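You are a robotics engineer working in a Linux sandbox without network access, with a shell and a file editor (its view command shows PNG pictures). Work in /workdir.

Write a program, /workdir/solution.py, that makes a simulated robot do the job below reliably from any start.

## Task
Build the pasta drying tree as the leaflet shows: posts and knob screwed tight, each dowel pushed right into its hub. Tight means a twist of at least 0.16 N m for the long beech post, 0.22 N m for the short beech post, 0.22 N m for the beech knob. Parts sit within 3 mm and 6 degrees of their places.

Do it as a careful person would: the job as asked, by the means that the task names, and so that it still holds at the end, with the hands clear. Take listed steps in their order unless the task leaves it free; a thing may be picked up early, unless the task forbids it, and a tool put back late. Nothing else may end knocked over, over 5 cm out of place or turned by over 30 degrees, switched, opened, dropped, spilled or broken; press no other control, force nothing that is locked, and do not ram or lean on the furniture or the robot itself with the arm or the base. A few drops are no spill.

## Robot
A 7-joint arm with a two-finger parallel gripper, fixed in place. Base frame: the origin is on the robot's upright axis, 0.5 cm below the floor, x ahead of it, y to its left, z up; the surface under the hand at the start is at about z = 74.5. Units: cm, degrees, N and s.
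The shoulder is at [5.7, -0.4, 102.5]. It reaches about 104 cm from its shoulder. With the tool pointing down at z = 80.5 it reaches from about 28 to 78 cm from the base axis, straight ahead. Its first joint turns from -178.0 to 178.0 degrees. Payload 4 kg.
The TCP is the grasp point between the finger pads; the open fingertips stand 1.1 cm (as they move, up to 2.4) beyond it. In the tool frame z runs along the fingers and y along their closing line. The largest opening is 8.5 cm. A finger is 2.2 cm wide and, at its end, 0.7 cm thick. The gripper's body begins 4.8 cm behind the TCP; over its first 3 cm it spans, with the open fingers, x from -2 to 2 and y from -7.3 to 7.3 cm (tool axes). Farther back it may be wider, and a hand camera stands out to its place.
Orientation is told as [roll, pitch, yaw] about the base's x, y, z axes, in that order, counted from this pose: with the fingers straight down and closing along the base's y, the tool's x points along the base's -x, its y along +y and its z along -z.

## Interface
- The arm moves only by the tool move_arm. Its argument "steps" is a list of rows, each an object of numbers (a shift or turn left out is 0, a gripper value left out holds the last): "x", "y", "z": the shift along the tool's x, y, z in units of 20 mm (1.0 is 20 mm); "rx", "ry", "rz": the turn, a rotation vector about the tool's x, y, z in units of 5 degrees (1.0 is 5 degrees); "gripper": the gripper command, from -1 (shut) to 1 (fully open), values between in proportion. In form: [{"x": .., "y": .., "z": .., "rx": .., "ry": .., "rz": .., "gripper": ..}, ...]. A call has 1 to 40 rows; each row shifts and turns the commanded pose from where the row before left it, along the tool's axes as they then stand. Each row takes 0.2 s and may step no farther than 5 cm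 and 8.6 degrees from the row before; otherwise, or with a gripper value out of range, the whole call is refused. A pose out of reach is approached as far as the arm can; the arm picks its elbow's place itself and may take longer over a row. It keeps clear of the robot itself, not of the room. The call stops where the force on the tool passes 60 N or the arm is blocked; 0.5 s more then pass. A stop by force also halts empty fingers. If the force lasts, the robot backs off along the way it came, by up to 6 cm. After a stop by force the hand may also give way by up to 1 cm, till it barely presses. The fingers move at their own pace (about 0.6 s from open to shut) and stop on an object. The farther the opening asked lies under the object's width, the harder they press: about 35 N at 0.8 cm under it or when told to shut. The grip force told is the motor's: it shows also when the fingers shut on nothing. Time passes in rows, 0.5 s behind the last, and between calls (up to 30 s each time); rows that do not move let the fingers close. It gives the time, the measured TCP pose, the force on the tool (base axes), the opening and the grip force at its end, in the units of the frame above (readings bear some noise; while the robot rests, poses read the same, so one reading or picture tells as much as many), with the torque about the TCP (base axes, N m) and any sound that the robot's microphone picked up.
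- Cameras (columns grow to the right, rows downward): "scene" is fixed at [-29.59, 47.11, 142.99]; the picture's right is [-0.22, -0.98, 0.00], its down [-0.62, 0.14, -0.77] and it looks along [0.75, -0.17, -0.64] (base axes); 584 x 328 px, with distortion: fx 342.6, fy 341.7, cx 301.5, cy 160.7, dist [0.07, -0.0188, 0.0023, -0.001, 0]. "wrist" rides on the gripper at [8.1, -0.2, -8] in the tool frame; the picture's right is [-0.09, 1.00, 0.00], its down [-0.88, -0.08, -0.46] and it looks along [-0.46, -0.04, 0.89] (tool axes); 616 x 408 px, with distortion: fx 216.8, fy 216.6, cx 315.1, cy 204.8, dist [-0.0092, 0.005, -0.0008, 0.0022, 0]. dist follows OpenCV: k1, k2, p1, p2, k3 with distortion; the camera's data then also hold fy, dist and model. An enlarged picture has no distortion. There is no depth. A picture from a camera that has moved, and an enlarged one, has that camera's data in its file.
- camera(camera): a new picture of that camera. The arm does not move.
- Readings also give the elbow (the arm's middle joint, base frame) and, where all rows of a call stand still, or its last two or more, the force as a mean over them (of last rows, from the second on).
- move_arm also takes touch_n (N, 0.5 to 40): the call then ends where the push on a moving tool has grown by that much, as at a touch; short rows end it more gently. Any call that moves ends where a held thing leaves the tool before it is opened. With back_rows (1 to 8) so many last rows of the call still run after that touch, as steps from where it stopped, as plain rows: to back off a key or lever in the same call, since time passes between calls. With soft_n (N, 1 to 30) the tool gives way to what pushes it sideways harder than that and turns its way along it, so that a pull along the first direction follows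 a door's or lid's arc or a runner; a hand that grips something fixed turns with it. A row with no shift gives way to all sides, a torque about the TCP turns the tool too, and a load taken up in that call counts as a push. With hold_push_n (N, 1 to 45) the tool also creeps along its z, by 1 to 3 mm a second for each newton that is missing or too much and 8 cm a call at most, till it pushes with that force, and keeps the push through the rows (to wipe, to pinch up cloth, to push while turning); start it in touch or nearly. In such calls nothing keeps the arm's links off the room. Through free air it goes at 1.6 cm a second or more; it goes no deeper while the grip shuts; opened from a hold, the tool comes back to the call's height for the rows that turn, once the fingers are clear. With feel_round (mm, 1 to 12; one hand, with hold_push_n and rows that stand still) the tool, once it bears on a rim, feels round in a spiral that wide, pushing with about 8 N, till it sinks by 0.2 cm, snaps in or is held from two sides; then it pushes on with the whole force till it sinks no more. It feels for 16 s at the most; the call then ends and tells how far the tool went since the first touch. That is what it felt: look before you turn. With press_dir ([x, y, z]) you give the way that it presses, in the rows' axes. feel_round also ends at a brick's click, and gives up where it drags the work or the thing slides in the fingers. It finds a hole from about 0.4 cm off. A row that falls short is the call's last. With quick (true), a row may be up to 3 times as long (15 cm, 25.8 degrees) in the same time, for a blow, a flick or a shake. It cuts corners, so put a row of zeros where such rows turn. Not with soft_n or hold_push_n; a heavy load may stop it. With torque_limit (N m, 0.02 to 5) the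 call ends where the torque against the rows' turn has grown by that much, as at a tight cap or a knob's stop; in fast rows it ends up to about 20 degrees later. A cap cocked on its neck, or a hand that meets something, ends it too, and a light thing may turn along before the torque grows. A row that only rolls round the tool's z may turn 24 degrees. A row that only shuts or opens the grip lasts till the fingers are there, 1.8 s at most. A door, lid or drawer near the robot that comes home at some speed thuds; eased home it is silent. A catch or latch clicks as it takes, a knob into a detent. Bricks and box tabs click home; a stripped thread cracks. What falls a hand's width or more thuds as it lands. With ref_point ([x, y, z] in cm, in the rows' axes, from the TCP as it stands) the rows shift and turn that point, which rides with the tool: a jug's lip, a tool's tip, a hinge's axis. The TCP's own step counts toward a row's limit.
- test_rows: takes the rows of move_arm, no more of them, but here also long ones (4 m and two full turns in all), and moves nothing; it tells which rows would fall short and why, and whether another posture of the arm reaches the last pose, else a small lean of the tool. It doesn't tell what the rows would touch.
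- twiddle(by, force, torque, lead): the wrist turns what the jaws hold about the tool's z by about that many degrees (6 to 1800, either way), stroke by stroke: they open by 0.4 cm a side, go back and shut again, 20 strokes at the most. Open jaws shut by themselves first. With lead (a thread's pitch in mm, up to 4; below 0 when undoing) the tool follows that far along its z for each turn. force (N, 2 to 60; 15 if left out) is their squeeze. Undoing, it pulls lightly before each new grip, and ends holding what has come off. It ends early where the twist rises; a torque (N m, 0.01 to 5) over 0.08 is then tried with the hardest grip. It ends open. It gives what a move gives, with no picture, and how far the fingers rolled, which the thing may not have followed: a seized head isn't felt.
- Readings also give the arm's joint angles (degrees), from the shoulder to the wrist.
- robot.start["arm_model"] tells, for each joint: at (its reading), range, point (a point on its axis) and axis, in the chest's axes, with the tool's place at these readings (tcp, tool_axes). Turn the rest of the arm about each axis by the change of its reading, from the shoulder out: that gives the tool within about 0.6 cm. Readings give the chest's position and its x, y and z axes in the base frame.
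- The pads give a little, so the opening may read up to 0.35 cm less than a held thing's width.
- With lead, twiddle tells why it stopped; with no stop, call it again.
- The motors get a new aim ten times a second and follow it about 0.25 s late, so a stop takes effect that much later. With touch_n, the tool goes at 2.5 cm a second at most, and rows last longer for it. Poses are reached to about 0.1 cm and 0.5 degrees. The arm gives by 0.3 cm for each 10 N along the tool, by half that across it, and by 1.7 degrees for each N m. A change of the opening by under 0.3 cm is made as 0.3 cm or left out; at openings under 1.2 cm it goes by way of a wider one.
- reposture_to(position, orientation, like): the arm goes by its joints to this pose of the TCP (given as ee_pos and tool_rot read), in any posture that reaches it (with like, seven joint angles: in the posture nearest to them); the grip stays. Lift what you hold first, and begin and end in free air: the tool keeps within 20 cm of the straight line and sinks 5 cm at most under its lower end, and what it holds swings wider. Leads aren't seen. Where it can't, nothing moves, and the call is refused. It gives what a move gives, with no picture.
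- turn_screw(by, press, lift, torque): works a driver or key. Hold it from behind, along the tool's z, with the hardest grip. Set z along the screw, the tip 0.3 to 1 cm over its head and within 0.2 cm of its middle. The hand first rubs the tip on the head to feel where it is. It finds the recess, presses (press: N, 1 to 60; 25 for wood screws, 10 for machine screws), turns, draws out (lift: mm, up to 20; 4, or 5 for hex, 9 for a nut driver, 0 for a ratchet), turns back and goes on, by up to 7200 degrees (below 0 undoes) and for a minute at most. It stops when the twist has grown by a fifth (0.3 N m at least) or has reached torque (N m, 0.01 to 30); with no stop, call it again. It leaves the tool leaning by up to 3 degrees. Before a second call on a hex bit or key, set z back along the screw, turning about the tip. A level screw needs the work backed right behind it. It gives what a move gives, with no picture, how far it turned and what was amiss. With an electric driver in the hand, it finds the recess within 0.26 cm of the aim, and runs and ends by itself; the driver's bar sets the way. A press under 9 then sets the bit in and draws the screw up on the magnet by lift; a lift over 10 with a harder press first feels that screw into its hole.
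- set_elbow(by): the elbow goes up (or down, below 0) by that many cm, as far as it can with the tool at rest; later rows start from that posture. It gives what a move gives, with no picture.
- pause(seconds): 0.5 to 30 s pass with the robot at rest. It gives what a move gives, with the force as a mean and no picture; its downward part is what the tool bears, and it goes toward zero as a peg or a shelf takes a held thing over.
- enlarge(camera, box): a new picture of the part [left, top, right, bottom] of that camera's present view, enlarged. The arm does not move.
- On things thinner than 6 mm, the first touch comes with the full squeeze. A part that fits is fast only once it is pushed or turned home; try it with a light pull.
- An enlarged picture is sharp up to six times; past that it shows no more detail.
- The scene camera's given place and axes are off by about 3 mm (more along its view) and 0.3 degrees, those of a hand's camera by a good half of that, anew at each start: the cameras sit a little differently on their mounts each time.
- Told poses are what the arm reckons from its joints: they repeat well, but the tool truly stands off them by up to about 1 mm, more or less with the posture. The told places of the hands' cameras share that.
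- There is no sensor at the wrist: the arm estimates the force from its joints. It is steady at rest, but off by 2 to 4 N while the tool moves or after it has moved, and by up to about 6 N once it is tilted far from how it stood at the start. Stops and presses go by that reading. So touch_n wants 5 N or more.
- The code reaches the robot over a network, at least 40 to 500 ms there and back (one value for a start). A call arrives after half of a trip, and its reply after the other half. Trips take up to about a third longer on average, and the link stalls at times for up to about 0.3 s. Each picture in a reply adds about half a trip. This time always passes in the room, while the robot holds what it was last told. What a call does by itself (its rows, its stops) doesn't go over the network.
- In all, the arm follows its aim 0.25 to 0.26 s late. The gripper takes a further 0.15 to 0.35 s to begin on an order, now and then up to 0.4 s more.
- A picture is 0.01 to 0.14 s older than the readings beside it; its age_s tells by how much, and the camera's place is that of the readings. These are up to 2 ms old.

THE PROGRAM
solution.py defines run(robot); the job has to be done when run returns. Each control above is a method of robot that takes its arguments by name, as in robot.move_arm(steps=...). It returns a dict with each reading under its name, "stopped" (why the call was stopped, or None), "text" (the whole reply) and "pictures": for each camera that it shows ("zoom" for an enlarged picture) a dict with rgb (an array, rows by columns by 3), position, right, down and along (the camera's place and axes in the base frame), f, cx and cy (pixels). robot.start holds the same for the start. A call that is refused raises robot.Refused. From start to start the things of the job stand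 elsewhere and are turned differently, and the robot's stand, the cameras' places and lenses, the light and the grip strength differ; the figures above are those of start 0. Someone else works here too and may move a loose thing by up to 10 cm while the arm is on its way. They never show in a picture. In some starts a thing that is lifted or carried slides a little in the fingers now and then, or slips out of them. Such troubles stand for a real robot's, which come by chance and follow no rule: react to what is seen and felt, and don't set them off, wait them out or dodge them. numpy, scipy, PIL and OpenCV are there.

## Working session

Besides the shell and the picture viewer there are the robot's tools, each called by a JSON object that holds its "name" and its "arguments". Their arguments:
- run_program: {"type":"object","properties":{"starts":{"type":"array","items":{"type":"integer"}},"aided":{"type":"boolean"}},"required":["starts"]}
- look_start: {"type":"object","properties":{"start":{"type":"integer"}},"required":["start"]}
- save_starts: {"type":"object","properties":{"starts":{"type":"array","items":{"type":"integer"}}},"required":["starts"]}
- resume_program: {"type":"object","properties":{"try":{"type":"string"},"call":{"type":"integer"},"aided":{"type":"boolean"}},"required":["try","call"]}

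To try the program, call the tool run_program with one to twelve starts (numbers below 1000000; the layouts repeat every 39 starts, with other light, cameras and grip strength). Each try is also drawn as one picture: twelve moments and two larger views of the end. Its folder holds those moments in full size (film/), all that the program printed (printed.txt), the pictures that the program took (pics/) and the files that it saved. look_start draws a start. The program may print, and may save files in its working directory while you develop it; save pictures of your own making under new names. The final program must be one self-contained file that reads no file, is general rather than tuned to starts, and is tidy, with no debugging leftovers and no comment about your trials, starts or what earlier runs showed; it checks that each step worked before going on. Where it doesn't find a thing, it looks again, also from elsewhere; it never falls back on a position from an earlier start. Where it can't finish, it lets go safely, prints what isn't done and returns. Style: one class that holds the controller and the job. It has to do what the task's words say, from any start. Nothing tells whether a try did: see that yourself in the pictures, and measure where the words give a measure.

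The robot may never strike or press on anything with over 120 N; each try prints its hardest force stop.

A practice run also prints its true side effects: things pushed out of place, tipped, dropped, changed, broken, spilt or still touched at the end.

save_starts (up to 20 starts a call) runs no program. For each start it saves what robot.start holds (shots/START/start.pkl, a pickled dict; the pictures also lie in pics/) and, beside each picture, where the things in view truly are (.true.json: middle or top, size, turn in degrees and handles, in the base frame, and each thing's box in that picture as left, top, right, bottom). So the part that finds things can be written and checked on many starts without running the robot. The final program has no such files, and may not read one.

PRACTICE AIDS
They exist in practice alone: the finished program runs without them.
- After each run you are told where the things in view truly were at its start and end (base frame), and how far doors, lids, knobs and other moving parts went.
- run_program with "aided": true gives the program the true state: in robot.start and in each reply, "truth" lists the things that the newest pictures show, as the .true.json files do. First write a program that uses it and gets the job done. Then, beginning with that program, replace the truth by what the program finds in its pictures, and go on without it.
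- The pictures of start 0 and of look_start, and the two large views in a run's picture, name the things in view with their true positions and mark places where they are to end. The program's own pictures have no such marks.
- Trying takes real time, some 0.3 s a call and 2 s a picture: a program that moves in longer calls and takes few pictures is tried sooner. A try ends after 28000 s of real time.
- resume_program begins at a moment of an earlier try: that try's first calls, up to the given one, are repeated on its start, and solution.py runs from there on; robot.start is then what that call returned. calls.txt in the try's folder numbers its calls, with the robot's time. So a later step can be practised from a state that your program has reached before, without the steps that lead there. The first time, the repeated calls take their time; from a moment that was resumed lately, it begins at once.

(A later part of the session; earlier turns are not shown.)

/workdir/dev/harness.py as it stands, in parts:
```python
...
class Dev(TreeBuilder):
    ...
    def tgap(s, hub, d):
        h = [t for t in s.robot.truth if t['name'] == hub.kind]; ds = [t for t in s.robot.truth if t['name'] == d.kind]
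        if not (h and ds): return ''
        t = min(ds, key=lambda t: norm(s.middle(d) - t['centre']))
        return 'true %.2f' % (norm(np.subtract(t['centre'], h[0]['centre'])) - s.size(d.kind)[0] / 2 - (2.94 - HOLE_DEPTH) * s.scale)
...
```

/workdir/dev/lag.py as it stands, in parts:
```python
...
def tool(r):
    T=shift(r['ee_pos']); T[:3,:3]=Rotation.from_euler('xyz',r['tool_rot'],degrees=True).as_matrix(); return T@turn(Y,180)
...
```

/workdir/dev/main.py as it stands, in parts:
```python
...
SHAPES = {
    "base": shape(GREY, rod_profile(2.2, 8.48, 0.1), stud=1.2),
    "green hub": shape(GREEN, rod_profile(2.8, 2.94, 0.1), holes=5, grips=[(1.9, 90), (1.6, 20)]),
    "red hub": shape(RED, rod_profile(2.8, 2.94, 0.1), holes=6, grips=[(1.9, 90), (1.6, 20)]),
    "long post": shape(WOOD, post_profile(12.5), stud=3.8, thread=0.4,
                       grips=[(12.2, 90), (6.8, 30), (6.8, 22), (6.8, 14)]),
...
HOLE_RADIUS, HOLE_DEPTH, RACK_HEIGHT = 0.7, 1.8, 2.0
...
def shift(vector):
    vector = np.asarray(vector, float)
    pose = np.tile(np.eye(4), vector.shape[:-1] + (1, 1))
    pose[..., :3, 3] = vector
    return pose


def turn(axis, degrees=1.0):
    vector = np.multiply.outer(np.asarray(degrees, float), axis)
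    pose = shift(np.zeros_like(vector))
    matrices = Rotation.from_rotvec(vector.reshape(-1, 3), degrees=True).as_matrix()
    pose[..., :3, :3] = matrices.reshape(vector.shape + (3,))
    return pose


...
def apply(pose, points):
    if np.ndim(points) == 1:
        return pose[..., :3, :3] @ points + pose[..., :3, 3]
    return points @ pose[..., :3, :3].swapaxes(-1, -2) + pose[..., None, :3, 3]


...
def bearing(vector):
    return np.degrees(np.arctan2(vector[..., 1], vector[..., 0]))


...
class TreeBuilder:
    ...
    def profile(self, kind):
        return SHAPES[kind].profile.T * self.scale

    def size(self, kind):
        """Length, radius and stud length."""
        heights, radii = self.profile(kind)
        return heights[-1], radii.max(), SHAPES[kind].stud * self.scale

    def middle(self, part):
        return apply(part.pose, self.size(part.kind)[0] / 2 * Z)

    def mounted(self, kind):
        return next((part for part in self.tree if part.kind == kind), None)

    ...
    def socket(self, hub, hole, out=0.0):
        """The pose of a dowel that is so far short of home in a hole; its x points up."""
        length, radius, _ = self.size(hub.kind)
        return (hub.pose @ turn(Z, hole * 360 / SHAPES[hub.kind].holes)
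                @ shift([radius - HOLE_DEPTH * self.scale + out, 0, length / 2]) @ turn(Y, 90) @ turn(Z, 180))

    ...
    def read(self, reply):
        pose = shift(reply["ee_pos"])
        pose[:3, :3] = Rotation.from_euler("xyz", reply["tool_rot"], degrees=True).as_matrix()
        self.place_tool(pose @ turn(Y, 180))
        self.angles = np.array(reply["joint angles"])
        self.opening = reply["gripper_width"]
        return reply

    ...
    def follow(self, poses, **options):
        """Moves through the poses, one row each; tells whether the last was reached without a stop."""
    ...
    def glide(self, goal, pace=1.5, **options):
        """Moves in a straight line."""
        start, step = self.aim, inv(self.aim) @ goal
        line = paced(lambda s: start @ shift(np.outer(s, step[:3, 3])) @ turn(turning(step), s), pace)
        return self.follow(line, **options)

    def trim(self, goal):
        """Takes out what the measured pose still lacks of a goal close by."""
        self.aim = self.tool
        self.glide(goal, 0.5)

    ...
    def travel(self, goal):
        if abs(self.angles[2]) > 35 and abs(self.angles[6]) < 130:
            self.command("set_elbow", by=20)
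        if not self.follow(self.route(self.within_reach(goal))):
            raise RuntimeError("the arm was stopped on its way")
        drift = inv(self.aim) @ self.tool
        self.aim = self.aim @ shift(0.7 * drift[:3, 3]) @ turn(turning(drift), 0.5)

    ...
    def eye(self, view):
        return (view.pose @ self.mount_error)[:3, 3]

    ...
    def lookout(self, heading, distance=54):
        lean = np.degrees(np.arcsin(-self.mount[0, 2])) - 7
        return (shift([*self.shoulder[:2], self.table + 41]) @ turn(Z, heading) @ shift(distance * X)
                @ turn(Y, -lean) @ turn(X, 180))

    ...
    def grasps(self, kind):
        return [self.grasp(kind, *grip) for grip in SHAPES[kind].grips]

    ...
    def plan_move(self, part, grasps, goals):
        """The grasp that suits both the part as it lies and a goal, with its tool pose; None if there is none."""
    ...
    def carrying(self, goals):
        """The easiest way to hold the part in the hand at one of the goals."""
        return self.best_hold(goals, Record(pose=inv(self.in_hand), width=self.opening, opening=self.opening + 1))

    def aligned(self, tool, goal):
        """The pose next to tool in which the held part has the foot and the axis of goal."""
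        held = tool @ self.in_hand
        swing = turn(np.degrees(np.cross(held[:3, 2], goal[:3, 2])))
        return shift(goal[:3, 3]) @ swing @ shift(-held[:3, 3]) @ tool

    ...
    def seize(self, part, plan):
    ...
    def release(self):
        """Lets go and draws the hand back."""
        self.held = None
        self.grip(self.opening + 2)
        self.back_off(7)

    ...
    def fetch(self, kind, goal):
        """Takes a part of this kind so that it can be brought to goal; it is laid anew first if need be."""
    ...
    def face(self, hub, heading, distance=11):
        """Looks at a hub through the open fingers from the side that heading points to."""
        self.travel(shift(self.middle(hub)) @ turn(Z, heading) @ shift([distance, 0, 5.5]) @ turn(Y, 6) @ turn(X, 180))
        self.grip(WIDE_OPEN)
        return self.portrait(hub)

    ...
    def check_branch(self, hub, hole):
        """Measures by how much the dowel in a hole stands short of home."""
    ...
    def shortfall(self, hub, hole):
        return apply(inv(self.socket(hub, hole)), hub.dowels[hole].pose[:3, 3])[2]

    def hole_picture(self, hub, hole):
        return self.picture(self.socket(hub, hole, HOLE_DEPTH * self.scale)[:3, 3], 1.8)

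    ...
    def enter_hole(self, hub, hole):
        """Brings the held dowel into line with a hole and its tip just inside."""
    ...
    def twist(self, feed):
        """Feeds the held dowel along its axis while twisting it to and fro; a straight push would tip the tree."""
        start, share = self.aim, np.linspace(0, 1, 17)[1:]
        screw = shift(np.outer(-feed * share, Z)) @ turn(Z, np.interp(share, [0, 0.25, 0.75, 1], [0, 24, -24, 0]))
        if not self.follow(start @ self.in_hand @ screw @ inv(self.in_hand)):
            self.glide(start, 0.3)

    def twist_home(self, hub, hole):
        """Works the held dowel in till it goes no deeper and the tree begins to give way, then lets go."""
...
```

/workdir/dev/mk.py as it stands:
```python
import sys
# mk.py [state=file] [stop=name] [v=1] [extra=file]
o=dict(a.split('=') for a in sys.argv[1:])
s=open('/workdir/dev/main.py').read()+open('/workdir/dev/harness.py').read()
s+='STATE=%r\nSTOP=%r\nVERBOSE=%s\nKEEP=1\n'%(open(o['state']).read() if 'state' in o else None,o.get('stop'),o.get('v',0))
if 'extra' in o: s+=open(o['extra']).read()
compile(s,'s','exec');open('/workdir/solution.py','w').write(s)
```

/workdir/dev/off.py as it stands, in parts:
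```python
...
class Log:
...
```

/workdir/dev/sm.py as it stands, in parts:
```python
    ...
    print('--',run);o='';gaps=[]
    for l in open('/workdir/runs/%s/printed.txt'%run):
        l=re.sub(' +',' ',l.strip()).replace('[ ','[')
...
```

View /workdir/view/a.png

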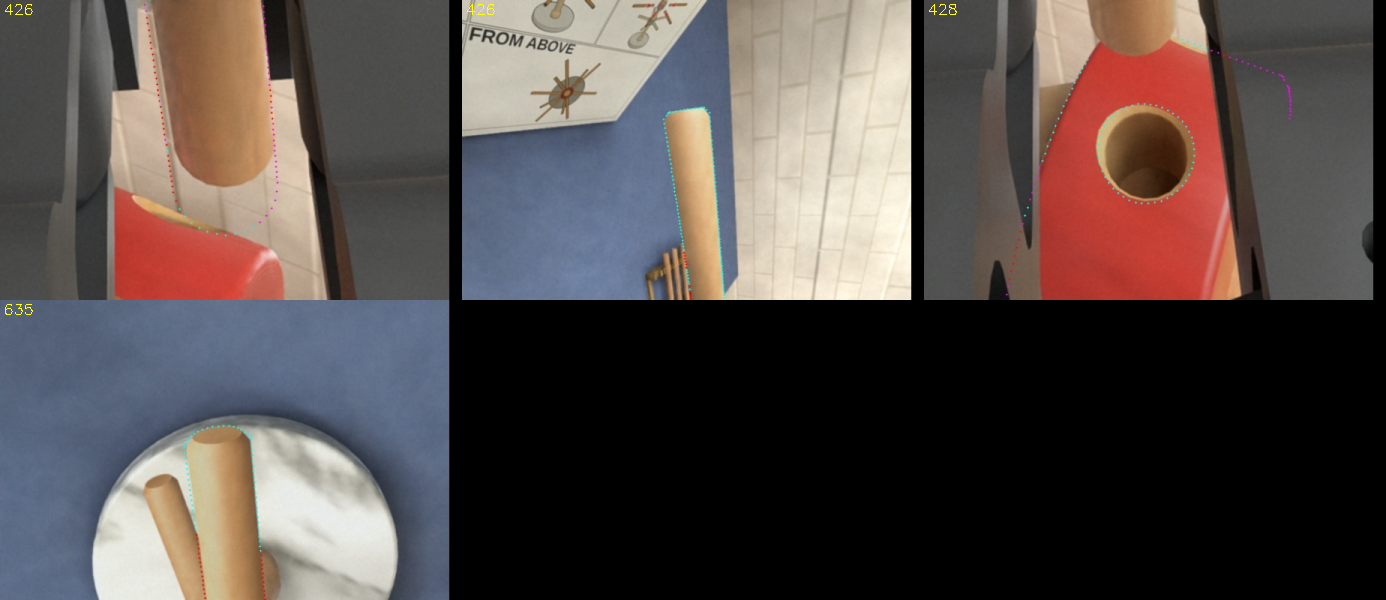

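```bash
cd /workdir/dev && cat > dv.py <<'E'
# deviation of each inserted dowel (truth) at its checks and at the last sighting
from off import *
import re
for run in sys.argv[1:]:
    L=Log(run); txt=open('/workdir/runs/%s/printed.txt'%run).read(); out=[]
    gapsn=[int(n) for n in re.findall(r'#(\d+) t\d+ GAP',txt)]
    shorts=[(int(n),np.array(p.split(),float)) for n,p in re.findall(r'#(\d+) t\d+ SHORT \S+ pos \[([^\]]*)\]',txt)]
    for n in gapsn:
        f=[x for x in L.fits if x['n']==n][-1]; st=pickle.loads(zlib.decompress(f['state']))
        hubn='green hub' if 'short' in f['kind'] else 'red hub'
        mid=apply(f['pose'],SHAPES[f['kind']].profile[-1,0]*st['scale']/2*Z)
        def dev(T):
            H=[t for t in T if t['name']==hubn]; D=[t for t in T if t['name']==f['kind'] and norm(mid-t['centre'])<2]
            if not(H and D): return None
            d=np.subtract(D[0]['centre'],H[0]['centre']); k=72 if 'green' in hubn else 60
            return '%.0f,%.0f/%d'%(10*d[2],10*np.radians((bearing(d)-H[0]['yaw']+k/2)%k-k/2)*norm(d[:2]),D[0]['tilt']-90)
        later=[dev(x['truth']) for x in L.fits if x['n']>=n-1]; later=[x for x in later if x]
        p=[p for m,p in shorts if m<n][-1]
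        out.append('%s(%.0f,%.0f) %s>%s'%(f['kind'][0],p[0]*10,p[1]*10,later[0],later[-1]))
    print(run,'  '.join(out).replace('-0','0'))
E
python dv.py 028_start{14,0,4,24,33,3,5}; cd ..; sed -n '/== add_branch_longdowel_redhub_4/,/== add_branch_longdowel_redhub_5/p' runs/028_start5/printed.txt | grep -v "fit long dowel 0.[3-6]" | cut -c1-150 | tail -22
```

```text
028_start14 s(-1,-1) 0,0/0>-1,1/0  s(4,0) 0,-1/1>0,-1/0  s(-1,0) 0,-1/0>-1,-2/0  s(-2,0) 0,-1/1>0,0/0  s(1,0) 0,0/-1>0,0/0  l(0,0) -1,-1/0>-1,0/-1  l(-3,0) 0,-2/0>-1,-1/0  l(0,0) 0,0/0>-1,-1/0  l(0,0) 0,0/0>-1,-2/0  l(0,0) -1,-2/0>-1,-2/0  l(1,0) 1,-2/1>1,-2/1
028_start0 s(-3,-1) -1,-1/-1>-1,0/-1  s(1,0) 0,0/0>0,-1/0  s(0,0) 0,-1/0>0,0/-1  s(2,-1) 0,1/0>0,1/0  s(-1,1) 1,-1/0>0,0/0  l(-1,0) 0,0/-1>-1,0/-1  l(-3,0) 1,-2/0>0,-2/0  l(-3,0) 1,0/1>0,-1/0  l(-2,0) 0,0/-1>-1,0/-1  l(-2,0) 0,-1/0>0,-1/0  l(0,0) 1,0/0>1,0/0
028_start4 s(1,-1) 0,-1/1>0,0/0  s(0,0) 0,1/0>-1,0/0  s(0,0) 0,0/0>-1,0/0  s(0,0) 0,-1/0>0,-1/0  s(-2,0) -1,0/0>-1,0/0  l(-2,-1) -1,0/-1>-1,-1/-1  l(-1,0) -1,0/-1>-1,-1/-1  l(0,-1) 0,1/0>0,-1/0  l(-2,-2) 0,0/0>-1,-1/-1  l(-2,1) -1,1/-1>-1,1/-1  l(-4,0) 0,0/0>0,0/0
028_start24 s(-4,1) 0,0/-1>0,1/-1  s(0,0) 0,-1/-1>0,-1/-1  s(-1,0) 0,0/0>0,-1/0  s(1,1) 1,0/0>0,1/0  s(-2,0) 0,0/-1>0,1/-1  l(4,1) 1,1/1>0,1/0  l(0,-1) -1,-1/0>-1,-1/-1  l(2,1) 0,-1/0>-1,0/0  l(-1,0) -1,-1/0>-1,0/-1  l(2,1) 0,0/1>0,0/0  l(2,1) 1,-1/1>1,-1/1
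028_start33 s(0,0) 1,0/0>0,1/0  s(0,0) -1,-1/-1>-1,0/-2  s(2,0) 1,-1/0>0,-1/0  s(2,0) 1,-1/0>1,0/0  s(1,0) 1,0/0>0,0/0  l(-2,0) -1,0/-1>-1,0/-1  l(-1,0) -1,1/-1>-1,0/-1  l(-2,0) 0,-1/0>-1,-2/-1  l(-1,0) 0,-1/0>0,-1/0  l(-2,0) 0,-1/0>-1,-2/0  l(0,1) 0,0/0>0,0/0
028_start3 s(1,0) 0,-1/0>-1,0/0  s(-2,0) 0,0/0>-1,0/0  s(0,0) 0,0/0>-1,0/-1  s(1,0) -2,-1/-2>-2,0/-2  s(2,1) -2,0/-2>-2,0/-2  s(1,0) 0,0/0>0,0/0  l(-1,0) 0,1/0>0,1/0  l(-1,-1) 1,1/0>0,2/0  l(0,0) 0,1/0>0,2/0  l(0,0) 0,1/0>0,2/0  l(-2,0) -1,0/-1>-1,2/-1  l(0,0) 0,2/0>0,2/0
028_start5 s(0,0) 0,1/0>0,0/0  s(2,0) 0,0/1>0,-2/0  s(0,0) 0,-1/0>0,-1/0  s(2,0) 0,0/1>0,1/0  s(1,0) 0,0/1>0,0/0  l(0,0) -1,1/0>-1,1/-1  l(-2,-1) -1,-1/-1>-2,0/-1  l(0,0) -3,-1/-2>-3,0/-2  l(0,-1) -2,-2/-2>-3,0/-2  l(0,0) 0,0/0>-1,1/0  l(0,0) -3,1/-2>-3,-2/-2  l(1,0) -3,-2/-2>-3,-2/-2  l(0,0) 0,0/0>0,0/0
   #635 t1669 fit long dowel 0.79 d [-0.   -0.    0.27] [ 0.4 -0.   0. ] ERR [ 0.08 -0.22  0.36] tilt 88/90.0
   #635 t1669 GAP 0.27 true 0.05
   #635 t1669 plan long dowel [ 50.3 -10.7  99.5] ('cost 0.02', 0, [-16, 24, 0, 84, -5, 76, -48])
   #638 t1673 fit long dowel 0.78 d [-0.08  0.16  0.  ] [ 0.1  0.  -0. ] ERR [-0.   -0.06  0.35] tilt 88/90.1
   #638 t1673 fit long dowel 0.74 d [-0.12  0.21  0.02] [-0.1 -0.1  0.2] ERR [-0.02  0.   -0.8 ] tilt 88/89.9
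   #638 t1673 fit long dowel 0.78 d [-1.28  0.16  0.  ] [ 0.  0. -0.] ERR [ 0.   -0.06  0.36] tilt 88/90.0
   #638 t1673 fit long dowel 0.78 d [1.12 0.16 0.  ] [0.1 0.  0. ] ERR [-0.   -0.05  0.35] tilt 88/90.1
   #638 t1673 fit long dowel 0.70 d [-0.34 -0.48  0.  ] [0.1 0.  0. ] ERR [-0.26  0.51  0.35] tilt 88/90.1
   #638 t1673 fit long dowel 0.76 d [ 0.51  0.09 -0.01] [ 0.  0. -0.] ERR [ 0.59 -1.32  0.35] tilt 88/90.0
   #642 t1681 fit long dowel 0.77 d [0.   0.04 0.  ] [0. 0. 0.] ERR [ 0.01 -0.02  0.35] tilt 88/90.1
   #642 t1681 fit long dowel 0.76 d [0.02 0.04 0.  ] [ 0.  0. -0.] ERR [ 0.02 -0.02  0.06] tilt 88/90.1
   #642 t1681 fit long dowel 0.73 d [-0.25 -0.04 -0.  ] [0. 0. 0.] ERR [ 0.05 -0.1   0.35] tilt 88/90.1
   #642 t1681 fit long dowel 0.77 d [0.29 0.06 0.  ] [0. 0. 0.] ERR [-0.01  0.    0.35] tilt 88/90.1
   #642 t1681 fit long dowel 0.72 d [-0.09 -0.04 -0.  ] [ 0.  0. -0.] ERR [-0.1   0.2   0.35] tilt 88/90.1
   #642 t1681 fit long dowel 0.76 d [0.14 0.04 0.  ] [0. 0. 0.] ERR [ 0.14 -0.31  0.35] tilt 88/90.1
   #644 t1683 fit red hub 0.85 d [-0.02 -0.03 -0.01] [0. 0. 0.] ERR [-0.04 -0.04  0.06] tilt 0/0.0 yaw 0.5
   #646 t1687 SHORT -0.06/0.05 pos [ 0.05 -0.03 -0.1 ] F [-2.3 -2.4  2.5] m 0.84 true 0.01
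   #648 t1691 SHORT -0.07/0.39 pos [ 0.07  0.03 -0.46] F [0.6 0.1 3.4] m 0.81 true 0.05
   #655 t1702 fit red hub 0.89 d [0.07 0.12 0.01] [0. 0. 0.] ERR [-0.06 -0.02  0.07] tilt 0/0.0 yaw -0.5
   #656 t1702 fit long dowel 0.86 d [-0.    0.    0.22] [-0.9 -0.   0. ] ERR [ 0.04 -0.15  0.37] tilt 88/90.0
   #656 t1702 GAP 0.22 true 0.06
== add_branch_longdowel_redhub_5 call 656 t 1702 real 2242
```

```bash
cd /workdir/dev && cat > t14.py <<'E'
from off import *
for a in sys.argv[1:]:
    run,lo,hi=a.split(':'); L=Log(run); seen=set()
    for f in L.fits:
        if not int(lo)<=f['n']<=int(hi) or f['n'] in seen: continue
        seen.add(f['n']); b=Dev.__new__(Dev);vars(b).update(pickle.loads(zlib.decompress(f['state'])))
        d=b.held or b.tree[-1]
        hub=b.mounted('green hub' if 'short' in d.kind else 'red hub')
        H=[t for t in f['truth'] if t['name']==hub.kind]; D=[t for t in f['truth'] if t['name']==d.kind and norm(b.middle(d)-t['centre'])<2]
        if H and D: print(f['n'],bool(b.held),'true z',D[0]['centre'][2],'tilt',D[0]['tilt'],'hub',H[0]['centre'][2],H[0]['tilt'],'| est z %.2f tilt %.1f hub %.2f'%(b.middle(d)[2],90+np.degrees(d.pose[2,2]),b.middle(hub)[2]),'toolz',b.tool[:3,2],b.angles.round().astype(int))
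    print()
E
python t14.py 028_start5:518:542 028_start5:608:635 028_start3:316:345
```

```text
521 True true z 100.7 tilt 90 hub 99.4 0 | est z 100.82 tilt 89.7 hub 99.44 toolz [ 0.06  0.09 -0.99] [121  -6 147 107  -4  67 -98]
523 True true z 99.3 tilt 90 hub 99.4 0 | est z 99.43 tilt 89.8 hub 99.44 toolz [ 0.06  0.09 -0.99] [ 121   -9  146  107   -2   65 -100]
528 True true z 99.3 tilt 89 hub 99.4 0 | est z 99.36 tilt 90.2 hub 99.44 toolz [ 0.06  0.09 -0.99] [ 124  -10  143  106    0   64 -107]
530 True true z 99.3 tilt 90 hub 99.4 0 | est z 99.42 tilt 90.3 hub 99.43 toolz [ 0.06  0.09 -0.99] [ 124  -11  141  106    1   64 -109]
532 True true z 99.3 tilt 89 hub 99.4 0 | est z 99.39 tilt 90.0 hub 99.44 toolz [ 0.06  0.09 -0.99] [ 124  -11  140  106    1   64 -109]
534 True true z 99.3 tilt 89 hub 99.4 1 | est z 99.42 tilt 90.1 hub 99.43 toolz [ 0.06  0.09 -0.99] [ 123  -12  138  105    2   64 -111]
541 False true z 99.1 tilt 88 hub 99.4 0 | est z 99.36 tilt 90.1 hub 99.44 toolz [ 0.06  0.09 -0.99] [114  -6 141 102  -2  73 -98]
542 False true z 99.1 tilt 88 hub 99.4 0 | est z 99.45 tilt 90.0 hub 99.45 toolz [ 0.06  0.09 -0.99] [114  -6 141 102  -2  73 -98]

612 True true z 100.5 tilt 90 hub 99.4 0 | est z 100.57 tilt 90.2 hub 99.46 toolz [-0.05  0.09 -0.99] [137 -28 148  80  10  80 -55]
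614 True true z 99.4 tilt 90 hub 99.4 0 | est z 99.46 tilt 90.2 hub 99.46 toolz [-0.05  0.09 -0.99] [139 -30 148  80  11  79 -56]
619 True true z 99.4 tilt 90 hub 99.4 0 | est z 99.52 tilt 90.3 hub 99.45 toolz [-0.04  0.09 -0.99] [134 -29 136  84  15  77 -63]
621 True true z 99.3 tilt 89 hub 99.4 1 | est z 99.48 tilt 90.1 hub 99.46 toolz [-0.04  0.1  -0.99] [134 -29 136  85  15  77 -64]
623 True true z 99.3 tilt 89 hub 99.4 0 | est z 99.39 tilt 90.0 hub 99.51 toolz [-0.05  0.1  -0.99] [134 -28 136  85  14  77 -64]
625 True true z 99.4 tilt 90 hub 99.4 0 | est z 99.49 tilt 90.1 hub 99.45 toolz [-0.05  0.09 -0.99] [134 -28 136  86  14  77 -64]
627 True true z 99.4 tilt 89 hub 99.4 1 | est z 99.47 tilt 89.9 hub 99.49 toolz [-0.05  0.1  -0.99] [134 -28 136  86  14  77 -64]
634 False true z 99.1 tilt 88 hub 99.4 0 | est z 99.40 tilt 90.0 hub 99.45 toolz [-0.04  0.1  -0.99] [139 -30 148  71  10  87 -54]
635 False true z 99.1 tilt 88 hub 99.4 0 | est z 99.46 tilt 90.0 hub 99.46 toolz [-0.04  0.1  -0.99] [139 -30 148  71  10  87 -54]

319 True true z 92.0 tilt 90 hub 90.7 0 | est z 92.07 tilt 89.9 hub 90.78 toolz [-0.05 -0.17 -0.98] [ 11  36 -22  82  20  74  35]
321 True true z 90.7 tilt 90 hub 90.7 0 | est z 90.77 tilt 89.6 hub 90.78 toolz [-0.05 -0.17 -0.98] [ 12  35 -22  85  21  71  33]
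326 True true z 90.7 tilt 91 hub 90.7 0 | est z 90.79 tilt 90.3 hub 90.77 toolz [-0.05 -0.16 -0.99] [  9  32 -21  90  20  68  36]
328 True true z 90.8 tilt 91 hub 90.7 0 | est z 90.84 tilt 90.4 hub 90.78 toolz [-0.05 -0.16 -0.99] [  9  32 -20  91  19  67  37]
330 True true z 90.8 tilt 91 hub 90.7 0 | est z 90.85 tilt 90.3 hub 90.78 toolz [-0.05 -0.16 -0.99] [  9  31 -19  92  18  66  38]
332 True true z 90.8 tilt 91 hub 90.7 0 | est z 90.86 tilt 90.5 hub 90.78 toolz [-0.05 -0.16 -0.99] [  9  31 -18  92  18  66  38]
334 True true z 90.8 tilt 91 hub 90.7 0 | est z 90.91 tilt 90.6 hub 90.79 toolz [-0.04 -0.16 -0.99] [ 10  30 -18  92  18  66  39]
336 True true z 90.9 tilt 91 hub 90.8 1 | est z 90.95 tilt 90.8 hub 90.84 toolz [-0.05 -0.15 -0.99] [ 10  30 -17  92  17  66  40]
342 False true z 90.5 tilt 88 hub 90.7 0 | est z 90.87 tilt 90.4 hub 90.77 toolz [-0.03 -0.1  -0.99] [ 10  28 -18  87  14  71  41]
343 False true z 90.5 tilt 88 hub 90.7 0 | est z 90.77 tilt 90.0 hub 90.77 toolz [-0.03 -0.1  -0.99] [ 10  28 -18  87  14  71  41]
345 False true z 90.5 tilt 88 hub 90.7 0 | est z 90.77 tilt 90.0 hub 90.77 toolz [-0.05 -0.17 -0.98] [ 12  28 -18  82  15  80  41]
```

```bash
cd /workdir && cat > dev/e10.py <<'E'

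def custom(b):
    hub = b.mounted('red hub'); b.quiet = True
    items = list(hub.dowels.items())
    def steps(d, hole, feeds):
        o = []
        for f in feeds:
            b.follow([shift(f * d.pose[:3, 2]) @ b.aim] * 3); F = np.array(b.robot.last['contact_force']) @ d.pose[:3, 2]
            b.hole_picture(hub, hole); o.append('%.2f:%s:%.1f' % (b.shortfall(hub, hole), b.tgap(hub, d)[5:], F))
        print('STEPS', *o)
    for i in (3, 2, 4):
        hole, d = items[i]
        b.face(hub, bearing(d.pose[:3, 2]), 14)
        b.seize(d, b.plan_move(d, b.grasps(d.kind), [d.pose]))
        steps(d, hole, [.25] * (3 if i == 3 else 4))
        if i != 4:
            steps(d, hole, [-.25] * (3 if i == 3 else 5))
            b.release(); b.check_branch(hub, hole)
    for f in (-.6, -.6, -1): b.twist(f)
    b.tree.remove(hub.dowels.pop(hole))
    b.enter_hole(hub, hole); steps(d, hole, [-.25] * 5); b.quiet = True
    for f in (-.6, -.6, -.6, -1): b.twist(f)
    b.tree.remove(hub.dowels.pop(hole))
    free = (set(range(6)) - set(hub.dowels) - {hole}).pop()
    b.enter_hole(hub, free); steps(d, free, [-.25] * 5); b.twist_home(hub, free); b.check_branch(hub, free)
    b.quiet = True; b.fetch('long dowel', b.socket(hub, hole, 1.)); d = b.held
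    b.enter_hole(hub, hole); steps(d, hole, [-.25] * 5); b.twist_home(hub, hole); b.check_branch(hub, hole)
E
python dev/mk.py state=runs/028_start5/state_add_branch_longdowel_redhub_4_656.b64 extra=dev/e10.py; sed -n '654,658p' runs/028_start5/calls.txt | cut -c1-100
```

```text
654 1701.6 s move_arm
655 1701.8 s enlarge
656 1702.2 s enlarge
657 1704.0 s set_elbow
658 1709.3 s move_arm
```

{"name": "resume_program", "arguments": {"try": "028_start5", "call": 656, "aided": true}}

```text
start 5: the program ran to its end; ended at 2005 s after 200 calls; force stops 0; side effects: none; picture: runs/029_start5/film.png
truly, at the start (base frame, cm): marble base middle [52.0, -4.9, 75.7], turned -88.0 degrees; green hub middle [42.7, -15.9, 75.4], turned -150.0 degrees; short dowel middle [48.7, 37.5, 75.9], turned -77.0 degrees; short dowel middle [49.5, 34.3, 75.9], turned -77.0 degrees; short dowel middle [50.2, 31.3, 75.9], turned -77.0 degrees; short dowel middle [50.9, 28.4, 75.9], turned -77.0 degrees; short dowel middle [51.6, 25.4, 75.9], turned -77.0 degrees; red hub middle [30.7, 13.4, 75.4], turned 98.0 degrees; long dowel middle [37.5, -32.7, 75.9], turned -102.0 degrees; long dowel middle [36.8, -35.7, 75.9], turned -102.0 degrees; long dowel middle [36.2, -38.7, 75.9], turned -102.0 degrees; long dowel middle [35.5, -41.7, 75.9], turned -102.0 degrees; long dowel middle [34.9, -44.7, 75.9], turned -102.0 degrees; long dowel middle [34.2, -47.9, 75.9], turned -102.0 degrees; long beech post middle [53.6, -24.5, 75.7], turned -20.0 degrees; short beech post middle [52.6, 10.8, 75.7], turned -19.0 degrees
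truly, at the end (base frame, cm): marble base middle [46.4, -2.3, 75.7], turned -104.0 degrees; green hub middle [46.4, -2.3, 89.5], turned -126.0 degrees; short dowel middle [46.4, 4.3, 89.5], turned 0.0 degrees; short dowel middle [42.6, -7.7, 89.5], turned 145.0 degrees; short dowel middle [50.3, -7.7, 89.4], turned -145.0 degrees; short dowel middle [52.7, -0.3, 89.5], turned -73.0 degrees; short dowel middle [40.1, -0.3, 89.4], turned 72.0 degrees; red hub middle [46.4, -2.3, 99.4], turned 54.0 degrees; long dowel middle [55.4, -3.2, 99.2], turned -95.0 degrees; long dowel middle [37.4, -1.4, 99.2], turned 84.0 degrees; long dowel middle [41.1, -9.7, 99.1], turned 147.0 degrees; long dowel middle [51.7, 5.0, 99.3], turned -36.0 degrees; long dowel middle [42.7, 5.9, 99.5], turned 24.0 degrees; long dowel middle [50.1, -10.5, 99.4], turned -156.0 degrees; long beech post middle [46.4, -2.3, 84.0], turned 126.0 degrees; short beech post middle [46.4, -2.3, 96.2], turned 124.0 degrees
```

```bash
cd /workdir && grep -v '^$' runs/029_start5/printed.txt | grep -v "fit \|plan" | cut -c1-170
```

```text
STEPS 0.05:-0.00:-3.1 0.21:0.08:-3.8 0.43:0.06:-4.1
STEPS 0.28:0.05:-4.1 0.04:0.06:-4.4 0.02:0.06:-2.1
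   #686 t1740 GAP 0.09 true 0.06
STEPS 0.15:0.14:-2.4 0.54:0.58:-1.6 0.76:0.81:-0.7 0.99:1.03:-0.9
STEPS 0.78:0.81:0.3 0.53:0.58:-0.5 0.33:0.36:-0.7 0.16:0.22:1.5 0.01:0.14:5.9
   #722 t1787 GAP 0.17 true 0.09
STEPS 0.23:0.37:-1.6 0.51:0.59:-2.0 0.73:0.91:0.0 0.98:1.13:-1.3
STEPS 1.15:1.26:-1.0 0.85:0.94:-0.3 0.66:0.81:-0.5 0.33:0.36:-1.2 0.13:0.23:-1.5
STEPS 1.26:1.39:5.0 0.98:1.26:3.8 0.82:1.35:5.3 0.53:1.26:6.3 0.29:1.21:7.0
   #788 t1889 SHORT 0.15/0.39 pos [ 0.01 -0.04 -0.24] F [ 0.2 -1.5  5.9] m 0.38 true 1.03
   #790 t1893 SHORT 0.66/0.89 pos [-0.04 -0.   -0.23] F [-0.8 -1.2  4.3] m 0.80 true 0.72
   #792 t1898 SHORT 0.44/0.18 pos [-0.17  0.04  0.26] F [-1.4  1.1  3.6] m 0.79 true 0.50
   #794 t1902 SHORT 0.17/0.32 pos [-0.04  0.01 -0.15] F [-0.8 -0.4  3.9] m 0.73 true 0.23
   #796 t1906 SHORT -0.04/0.30 pos [-0.08  0.01 -0.34] F [-2.4 -0.1  5.5] m 0.76 true 0.10
   #798 t1911 SHORT -0.06/0.25 pos [-0.11  0.04 -0.31] F [-0.3 -1.   4. ] m 0.74 true 0.10
   #806 t1921 GAP -0.12 true 0.09
   #811 t1935 trim off [0.03 0.05 0.11] [ 0.1 -0.3 -0.3]
   #815 t1943 took long dowel 1.13 1.15 36.8
   #823 t1955 trim off [0.07 0.04 0.09] [0.  0.2 0.2]
STEPS 1.33:1.44:1.5 1.11:1.44:3.1 0.89:1.40:3.1 0.62:1.49:3.9 0.37:1.40:4.0
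   #836 t1969 SHORT 0.44/0.59 pos [-0.03 -0.02 -0.15] F [-0.4 -0.4  2.5] m 0.43 true 1.08
   #838 t1973 SHORT 0.86/0.89 pos [-0.12  0.05 -0.02] F [-2.4 -0.4  1.2] m 0.75 true 0.90
   #840 t1977 SHORT 0.66/0.33 pos [-0.1   0.09  0.33] F [-4.  -0.1  1.3] m 0.82 true 0.68
   #842 t1982 SHORT 0.42/0.30 pos [-0.08  0.04  0.12] F [-0.9  0.3  2.6] m 0.80 true 0.46
   #844 t1986 SHORT 0.18/0.13 pos [-0.17  0.05  0.05] F [-3.3  0.8  1.8] m 0.79 true 0.23
   #846 t1990 SHORT 0.01/0.35 pos [-0.14  0.03 -0.34] F [-2.5 -0.3  0.6] m 0.79 true 0.10
   #848 t1995 SHORT 0.01/0.29 pos [-0.17  0.02 -0.27] F [-1.3  0.9  2.4] m 0.74 true 0.01
   #856 t2005 GAP -0.02 true 0.01
END calls 856 t 2005 real 585 mount [ 0.21  0.01 -0.12] [ 0.06  0.03 -0.01] [ 0.   -0.04]
```

```bash
cd /workdir
cat > dev/e11.py <<'E'

def custom(b):
    hub = b.mounted('red hub'); b.quiet = True
    items = list(hub.dowels.items())
    def test(name, hole, pre=np.eye(4), pace=.2):
        d = b.held; depth = HOLE_DEPTH * b.scale
        if hub.dowels.get(hole) is not d: hub.dowels[hole] = d; b.tree.append(d)
        for f in (-.6, -.6): b.twist(f)
        b.glide(b.aim @ b.in_hand @ pre @ inv(b.in_hand), .3)
        o = []
        for g in (1.1, .7):
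            b.glide(shift((g - b.shortfall(hub, hole)) * b.socket(hub, hole)[:3, 2]) @ b.aim, pace)
            b.hole_picture(hub, hole); o.append('%.2f:%s' % (b.shortfall(hub, hole), b.tgap(hub, d)[5:]))
        print('TEST', name, *o)
        b.twist(-.5); b.twist(-.4); b.glide(b.aim @ b.in_hand @ inv(pre) @ inv(b.in_hand), .3)
    def out(hole, feeds=(-.5, -.6, -1)):
        for f in feeds: b.twist(f)
        b.tree.remove(hub.dowels.pop(hole))
    def grab(d):
        b.face(hub, bearing(d.pose[:3, 2]), 14); b.seize(d, b.plan_move(d, b.grasps(d.kind), [d.pose]))
    h4, d4 = items[4]; h2, d2 = items[2]; free = (set(range(6)) - set(hub.dowels)).pop()
    grab(d4); b.twist(-.7); b.twist(-.7)
    test('slow', h4, pace=.04); test('roll+', h4, turn(Z, 40)); test('roll-', h4, turn(Z, -40))
    test('up', h4, shift(.12 * X)); test('left', h4, shift(.1 * Y)); test('right', h4, shift(-.1 * Y))
    test('pitch', h4, turn(Y, 2)); test('yaw+', h4, turn(X, 2)); test('yaw-', h4, turn(X, -2))
    out(h4); b.travel(b.lookout(b.ahead)); b.enter_hole(hub, h4); test('far', h4); out(h4)
    flip = shift(b.size(d4.kind)[0] * Z) @ turn(X, 180); b.in_hand = b.in_hand @ flip
    b.travel(b.carrying([b.socket(hub, h4, 4)]).tool)
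    for g in (2.5, 2.0): b.trim(b.aligned(b.tool, b.socket(hub, h4, g)))
    test('flipped', h4); out(h4); b.in_hand = b.in_hand @ flip
    b.enter_hole(hub, free); test('d4 in free', free); out(free)
    b.enter_hole(hub, h4); test('d4 back in h4', h4); out(h4)
    b.enter_hole(hub, free); b.twist_home(hub, free); b.quiet = True
    grab(d2); out(h2, (-.7, -.7, -.7, -1)); b.enter_hole(hub, h4); test('d2 in h4', h4); b.twist_home(hub, h4); b.quiet = True
    grab(d4); out(free, (-.3,) * 7 + (-1,)); b.enter_hole(hub, h2); test('d4 in h2', h2); b.twist_home(hub, h2)
E
python dev/mk.py state=runs/028_start5/state_add_branch_longdowel_redhub_4_656.b64 extra=dev/e11.py
```

```text
(no output)
```

{"name": "resume_program", "arguments": {"try": "028_start5", "call": 656, "aided": true}}

```text
start 5: the program ran to its end; ended at 1977 s after 113 calls; force stops 0; side effects: none; picture: runs/030_start5/film.png
truly, at the start (base frame, cm): marble base middle [52.0, -4.9, 75.7], turned -88.0 degrees; green hub middle [42.7, -15.9, 75.4], turned -150.0 degrees; short dowel middle [48.7, 37.5, 75.9], turned -77.0 degrees; short dowel middle [49.5, 34.3, 75.9], turned -77.0 degrees; short dowel middle [50.2, 31.3, 75.9], turned -77.0 degrees; short dowel middle [50.9, 28.4, 75.9], turned -77.0 degrees; short dowel middle [51.6, 25.4, 75.9], turned -77.0 degrees; red hub middle [30.7, 13.4, 75.4], turned 98.0 degrees; long dowel middle [37.5, -32.7, 75.9], turned -102.0 degrees; long dowel middle [36.8, -35.7, 75.9], turned -102.0 degrees; long dowel middle [36.2, -38.7, 75.9], turned -102.0 degrees; long dowel middle [35.5, -41.7, 75.9], turned -102.0 degrees; long dowel middle [34.9, -44.7, 75.9], turned -102.0 degrees; long dowel middle [34.2, -47.9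, 75.9], turned -102.0 degrees; long beech post middle [53.6, -24.5, 75.7], turned -20.0 degrees; short beech post middle [52.6, 10.8, 75.7], turned -19.0 degrees
truly, at the end (base frame, cm): marble base middle [49.9, -13.0, 75.7], turned -84.0 degrees; green hub middle [49.9, -13.0, 89.5], turned -106.0 degrees; short dowel middle [47.6, -6.8, 89.4], turned 20.0 degrees; short dowel middle [48.0, -19.4, 89.3], turned 163.0 degrees; short dowel middle [55.3, -16.8, 89.3], turned -125.0 degrees; short dowel middle [55.1, -8.9, 89.4], turned -51.0 degrees; short dowel middle [43.2, -13.2, 89.4], turned 90.0 degrees; red hub middle [49.9, -13.0, 99.4], turned 74.0 degrees; long dowel middle [58.7, -10.8, 99.2], turned -74.0 degrees; long dowel middle [41.1, -15.2, 99.2], turned 104.0 degrees; long dowel middle [47.3, -21.6, 99.1], turned 166.0 degrees; long dowel middle [52.4, -4.3, 99.2], turned -16.0 degrees; long dowel middle [57.0, -19.6, 98.9], turned 64.0 degrees; long dowel middle [34.2, -47.4, 75.9], turned -102.0 degrees; long beech post middle [49.9, -13.1, 84.0], turned 146.0 degrees; short beech post middle [49.9, -13.1, 96.2], turned 144.0 degrees
```

```bash
cd /workdir && grep -v '^$' runs/030_start5/printed.txt | grep -v "fit \|plan\|trim" | cut -c1-170
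```

```text
TEST slow 1.05:1.08 0.69:0.77
TEST roll+ 1.37:1.67 0.75:1.72
TEST roll- 1.25:1.56 0.71:1.67
   #698 t1802 move_arm [ 50.52 -10.15 100.94] F [ 2. -2. -2.] q [171 -50 175  49  17 118 -61] ['out of reach, approached as far as the arm can: row 9 (row 9: joint 3, 6 a
   #700 t1807 move_arm [ 50.12 -10.03 100.09] F [-4. -3. -3.] q [172 -50 176  50  18 117 -62] ['out of reach, approached as far as the arm can: row 9 (row 9: joint 3, 6 a
   #701 t1808 move_arm [ 50.13  -9.9  100.14] F [-3. -4. -2.] q [172 -51 175  49  18 118 -62] ['out of reach, approached as far as the arm can: row 3 (row 3: joint 3, 6 a
TEST up 1.18:0.33 0.79:0.02
TEST left 1.36:0.43 0.79:0.33
TEST right 1.26:0.74 0.81:0.65
TEST pitch 1.31:0.84 0.75:0.78
TEST yaw+ 1.56:0.14 0.97:0.18
TEST yaw- 1.58:0.45 0.87:0.36
   #769 t1977 move_arm [ 42.95  -9.78 119.08] F [ 0.  1. -1.] q [130  -4 145  77   2  92 -24] ['heard: thud', 'stopped in row 13: the held thing left the tool; the comman
CRASH Traceback (most recent call last):
  File "solution.py", line 1368, in run
    try: (globals().get('custom') or Dev.build)(b)
         ~~~~~~~~~~~~~~~~~~~~~~~~~~~~~~~~~~~~~~^^^
  File "solution.py", line 1403, in custom
    out(h4); b.travel(b.lookout(b.ahead)); b.enter_hole(hub, h4); test('far', h4); out(h4)
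                                           ~~~~~~~~~~~~^^^^^^^^^
  File "solution.py", line 1132, in enter_hole
    self.travel(self.carrying([stand_off @ shift([1.2, 1.55 * self.scale, 0])]).tool)
    ~~~~~~~~~~~^^^^^^^^^^^^^^^^^^^^^^^^^^^^^^^^^^^^^^^^^^^^^^^^^^^^^^^^^^^^^^^^^^^^^^
  File "solution.py", line 1320, in travel
    super().travel(goal); d = inv(s.within_reach(goal)) @ s.tool
    ~~~~~~~~~~~~~~^^^^^^
  File "solution.py", line 361, in travel
    if not self.follow(self.route(self.within_reach(goal))):
           ~~~~~~~~~~~^^^^^^^^^^^^^^^^^^^^^^^^^^^^^^^^^^^^^
  File "solution.py", line 311, in follow
    raise RuntimeError(f"the {kind} slipped out of the fingers")
RuntimeError: the long dowel slipped out of the fingers
END calls 769 t 1977 real 874 mount [ 0.21  0.01 -0.12] [ 0.06  0.03 -0.01] [ 0.   -0.04]
```

```bash
cd /workdir/dev && cat > t15.py <<'E'
from off import *
for run in sys.argv[1:]:
    L=Log(run); A={f['n']:pickle.loads(zlib.decompress(f['state']))['angles'] for f in L.fits}
    Q=np.array(list(A.values())); print(run,Q.min(0).round().astype(int),Q.max(0).round().astype(int))
    if np.abs(Q[:,2]).max()>100:
        k=np.argmax(np.abs(Q[:,2])>100)
        for n in list(A)[max(k-7,0):k+4]: print('   ',n,A[n].round().astype(int))
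E
python t15.py 028_start{14,0,4,24,33,3,5} 026_start{7,12,1,18,30,23}; python - <<'E'
import pickle
s=pickle.load(open('/workdir/shots/39/start.pkl','rb')); print(s['arm_model']['range'])
E
grep -h "#698" ../runs/030_start5/printed.txt | cut -c100-400
```

```text
028_start14 [   5    8  -64   21  -15   28 -131] [101  78  40 118  72 112 146]
028_start0 [ -33   -5  -75   21  -25   28 -125] [ 84  77  33 123  44 113 161]
028_start4 [  -8    8  -50   22  -30   32 -157] [ 79  79  61 122  29 108 139]
028_start24 [  -7    4  -48   20  -75    3 -150] [ 81  79  50 123  31 114 131]
028_start33 [ -98   -2 -113   38  -54   19 -141] [ 39  70  69 135  43  96 167]
    489 [-38  -2 -39 115   6  62 165]
    491 [-39  -1 -37 117   6  59 167]
    496 [-68  14 -78 112  22  63 150]
    498 [-68  18 -82 112  28  66 143]
    500 [-67  19 -81 111  28  66 143]
    502 [-66  20 -81 110  29  66 142]
    504 [-65  20 -80 110  29  66 143]
    510 [ -98   21 -113  112   23   72  146]
    511 [ -98   21 -113  112   23   72  146]
    513 [-51  50 -31  77  40  57  41]
    517 [-50  57 -27  78  43  49  40]
028_start3 [ -80  -15 -120   28  -52   26 -130] [ 40  68  41 127  30  99 163]
    450 [-13  -1 -38 110   7  70 139]
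    452 [-14  -2 -36 112   7  68 142]
    457 [-52  18 -88 108  26  73 122]
    459 [-51  18 -86 108  26  73 123]
    461 [-50  18 -85 107  27  73 122]
    463 [-48  17 -82 107  26  73 125]
    465 [-48  16 -80 106  25  72 126]
    471 [ -80   19 -120  109   22   78  121]
    472 [ -80   19 -120  109   22   78  121]
    476 [-43  52 -27  69  27  72  -9]
    480 [-44  57 -25  74  30  62 -11]
028_start5 [ -43  -55  -51   54  -26   11 -128] [166  83 153 137  59 105 170]
    494 [102 -24  77 116  32  70 138]
    496 [105 -27  77 116  35  72 134]
    498 [104 -23  80 115  32  70 139]
    500 [103 -20  83 115  29  67 144]
    502 [103 -19  84 114  28  67 145]
    508 [ 83 -28  55 116  26  77 139]
    509 [ 83 -28  55 116  26  77 139]
    511 [114 -39 149  99  38  54   3]
    515 [114 -47 152 102  48  46  -5]
    521 [121  -6 147 107  -4  67 -98]
    523 [ 121   -9  146  107   -2   65 -100]
026_start7 [ -48   -5  -53   33  -38   18 -141] [ 69  72  74 130 119 102 141]
026_start12 [ -16   15  -62   23  -80   22 -147] [ 74  75  51 122  41 114 156]
026_start1 [  13    7  -63   32  -44   26 -159] [104  71  45 117  68 108 153]
026_start18 [   4    4  -47   23  -19   24 -136] [ 93  75  40 124  65 108 132]
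026_start30 [   5    5  -54   22  -51   26 -114] [ 90  77  40 122  40 102 146]
026_start23 [ -89   -6  -77   49 -102   15 -140] [ 44  75  38 136  56 105 155]
[[-175.0, 175.0], [-126.0, 126.0], [-175.0, 175.0], [2.0, 145.0], [-175.0, 175.0], [-117.0, 117.0], [-175.0, 175.0]]
 of reach, approached as far as the arm can: row 9 (row 9: joint 3, 6 at its end (1 is at the shoulder); short by 0.1 cm and 5.0 degrees)']
```

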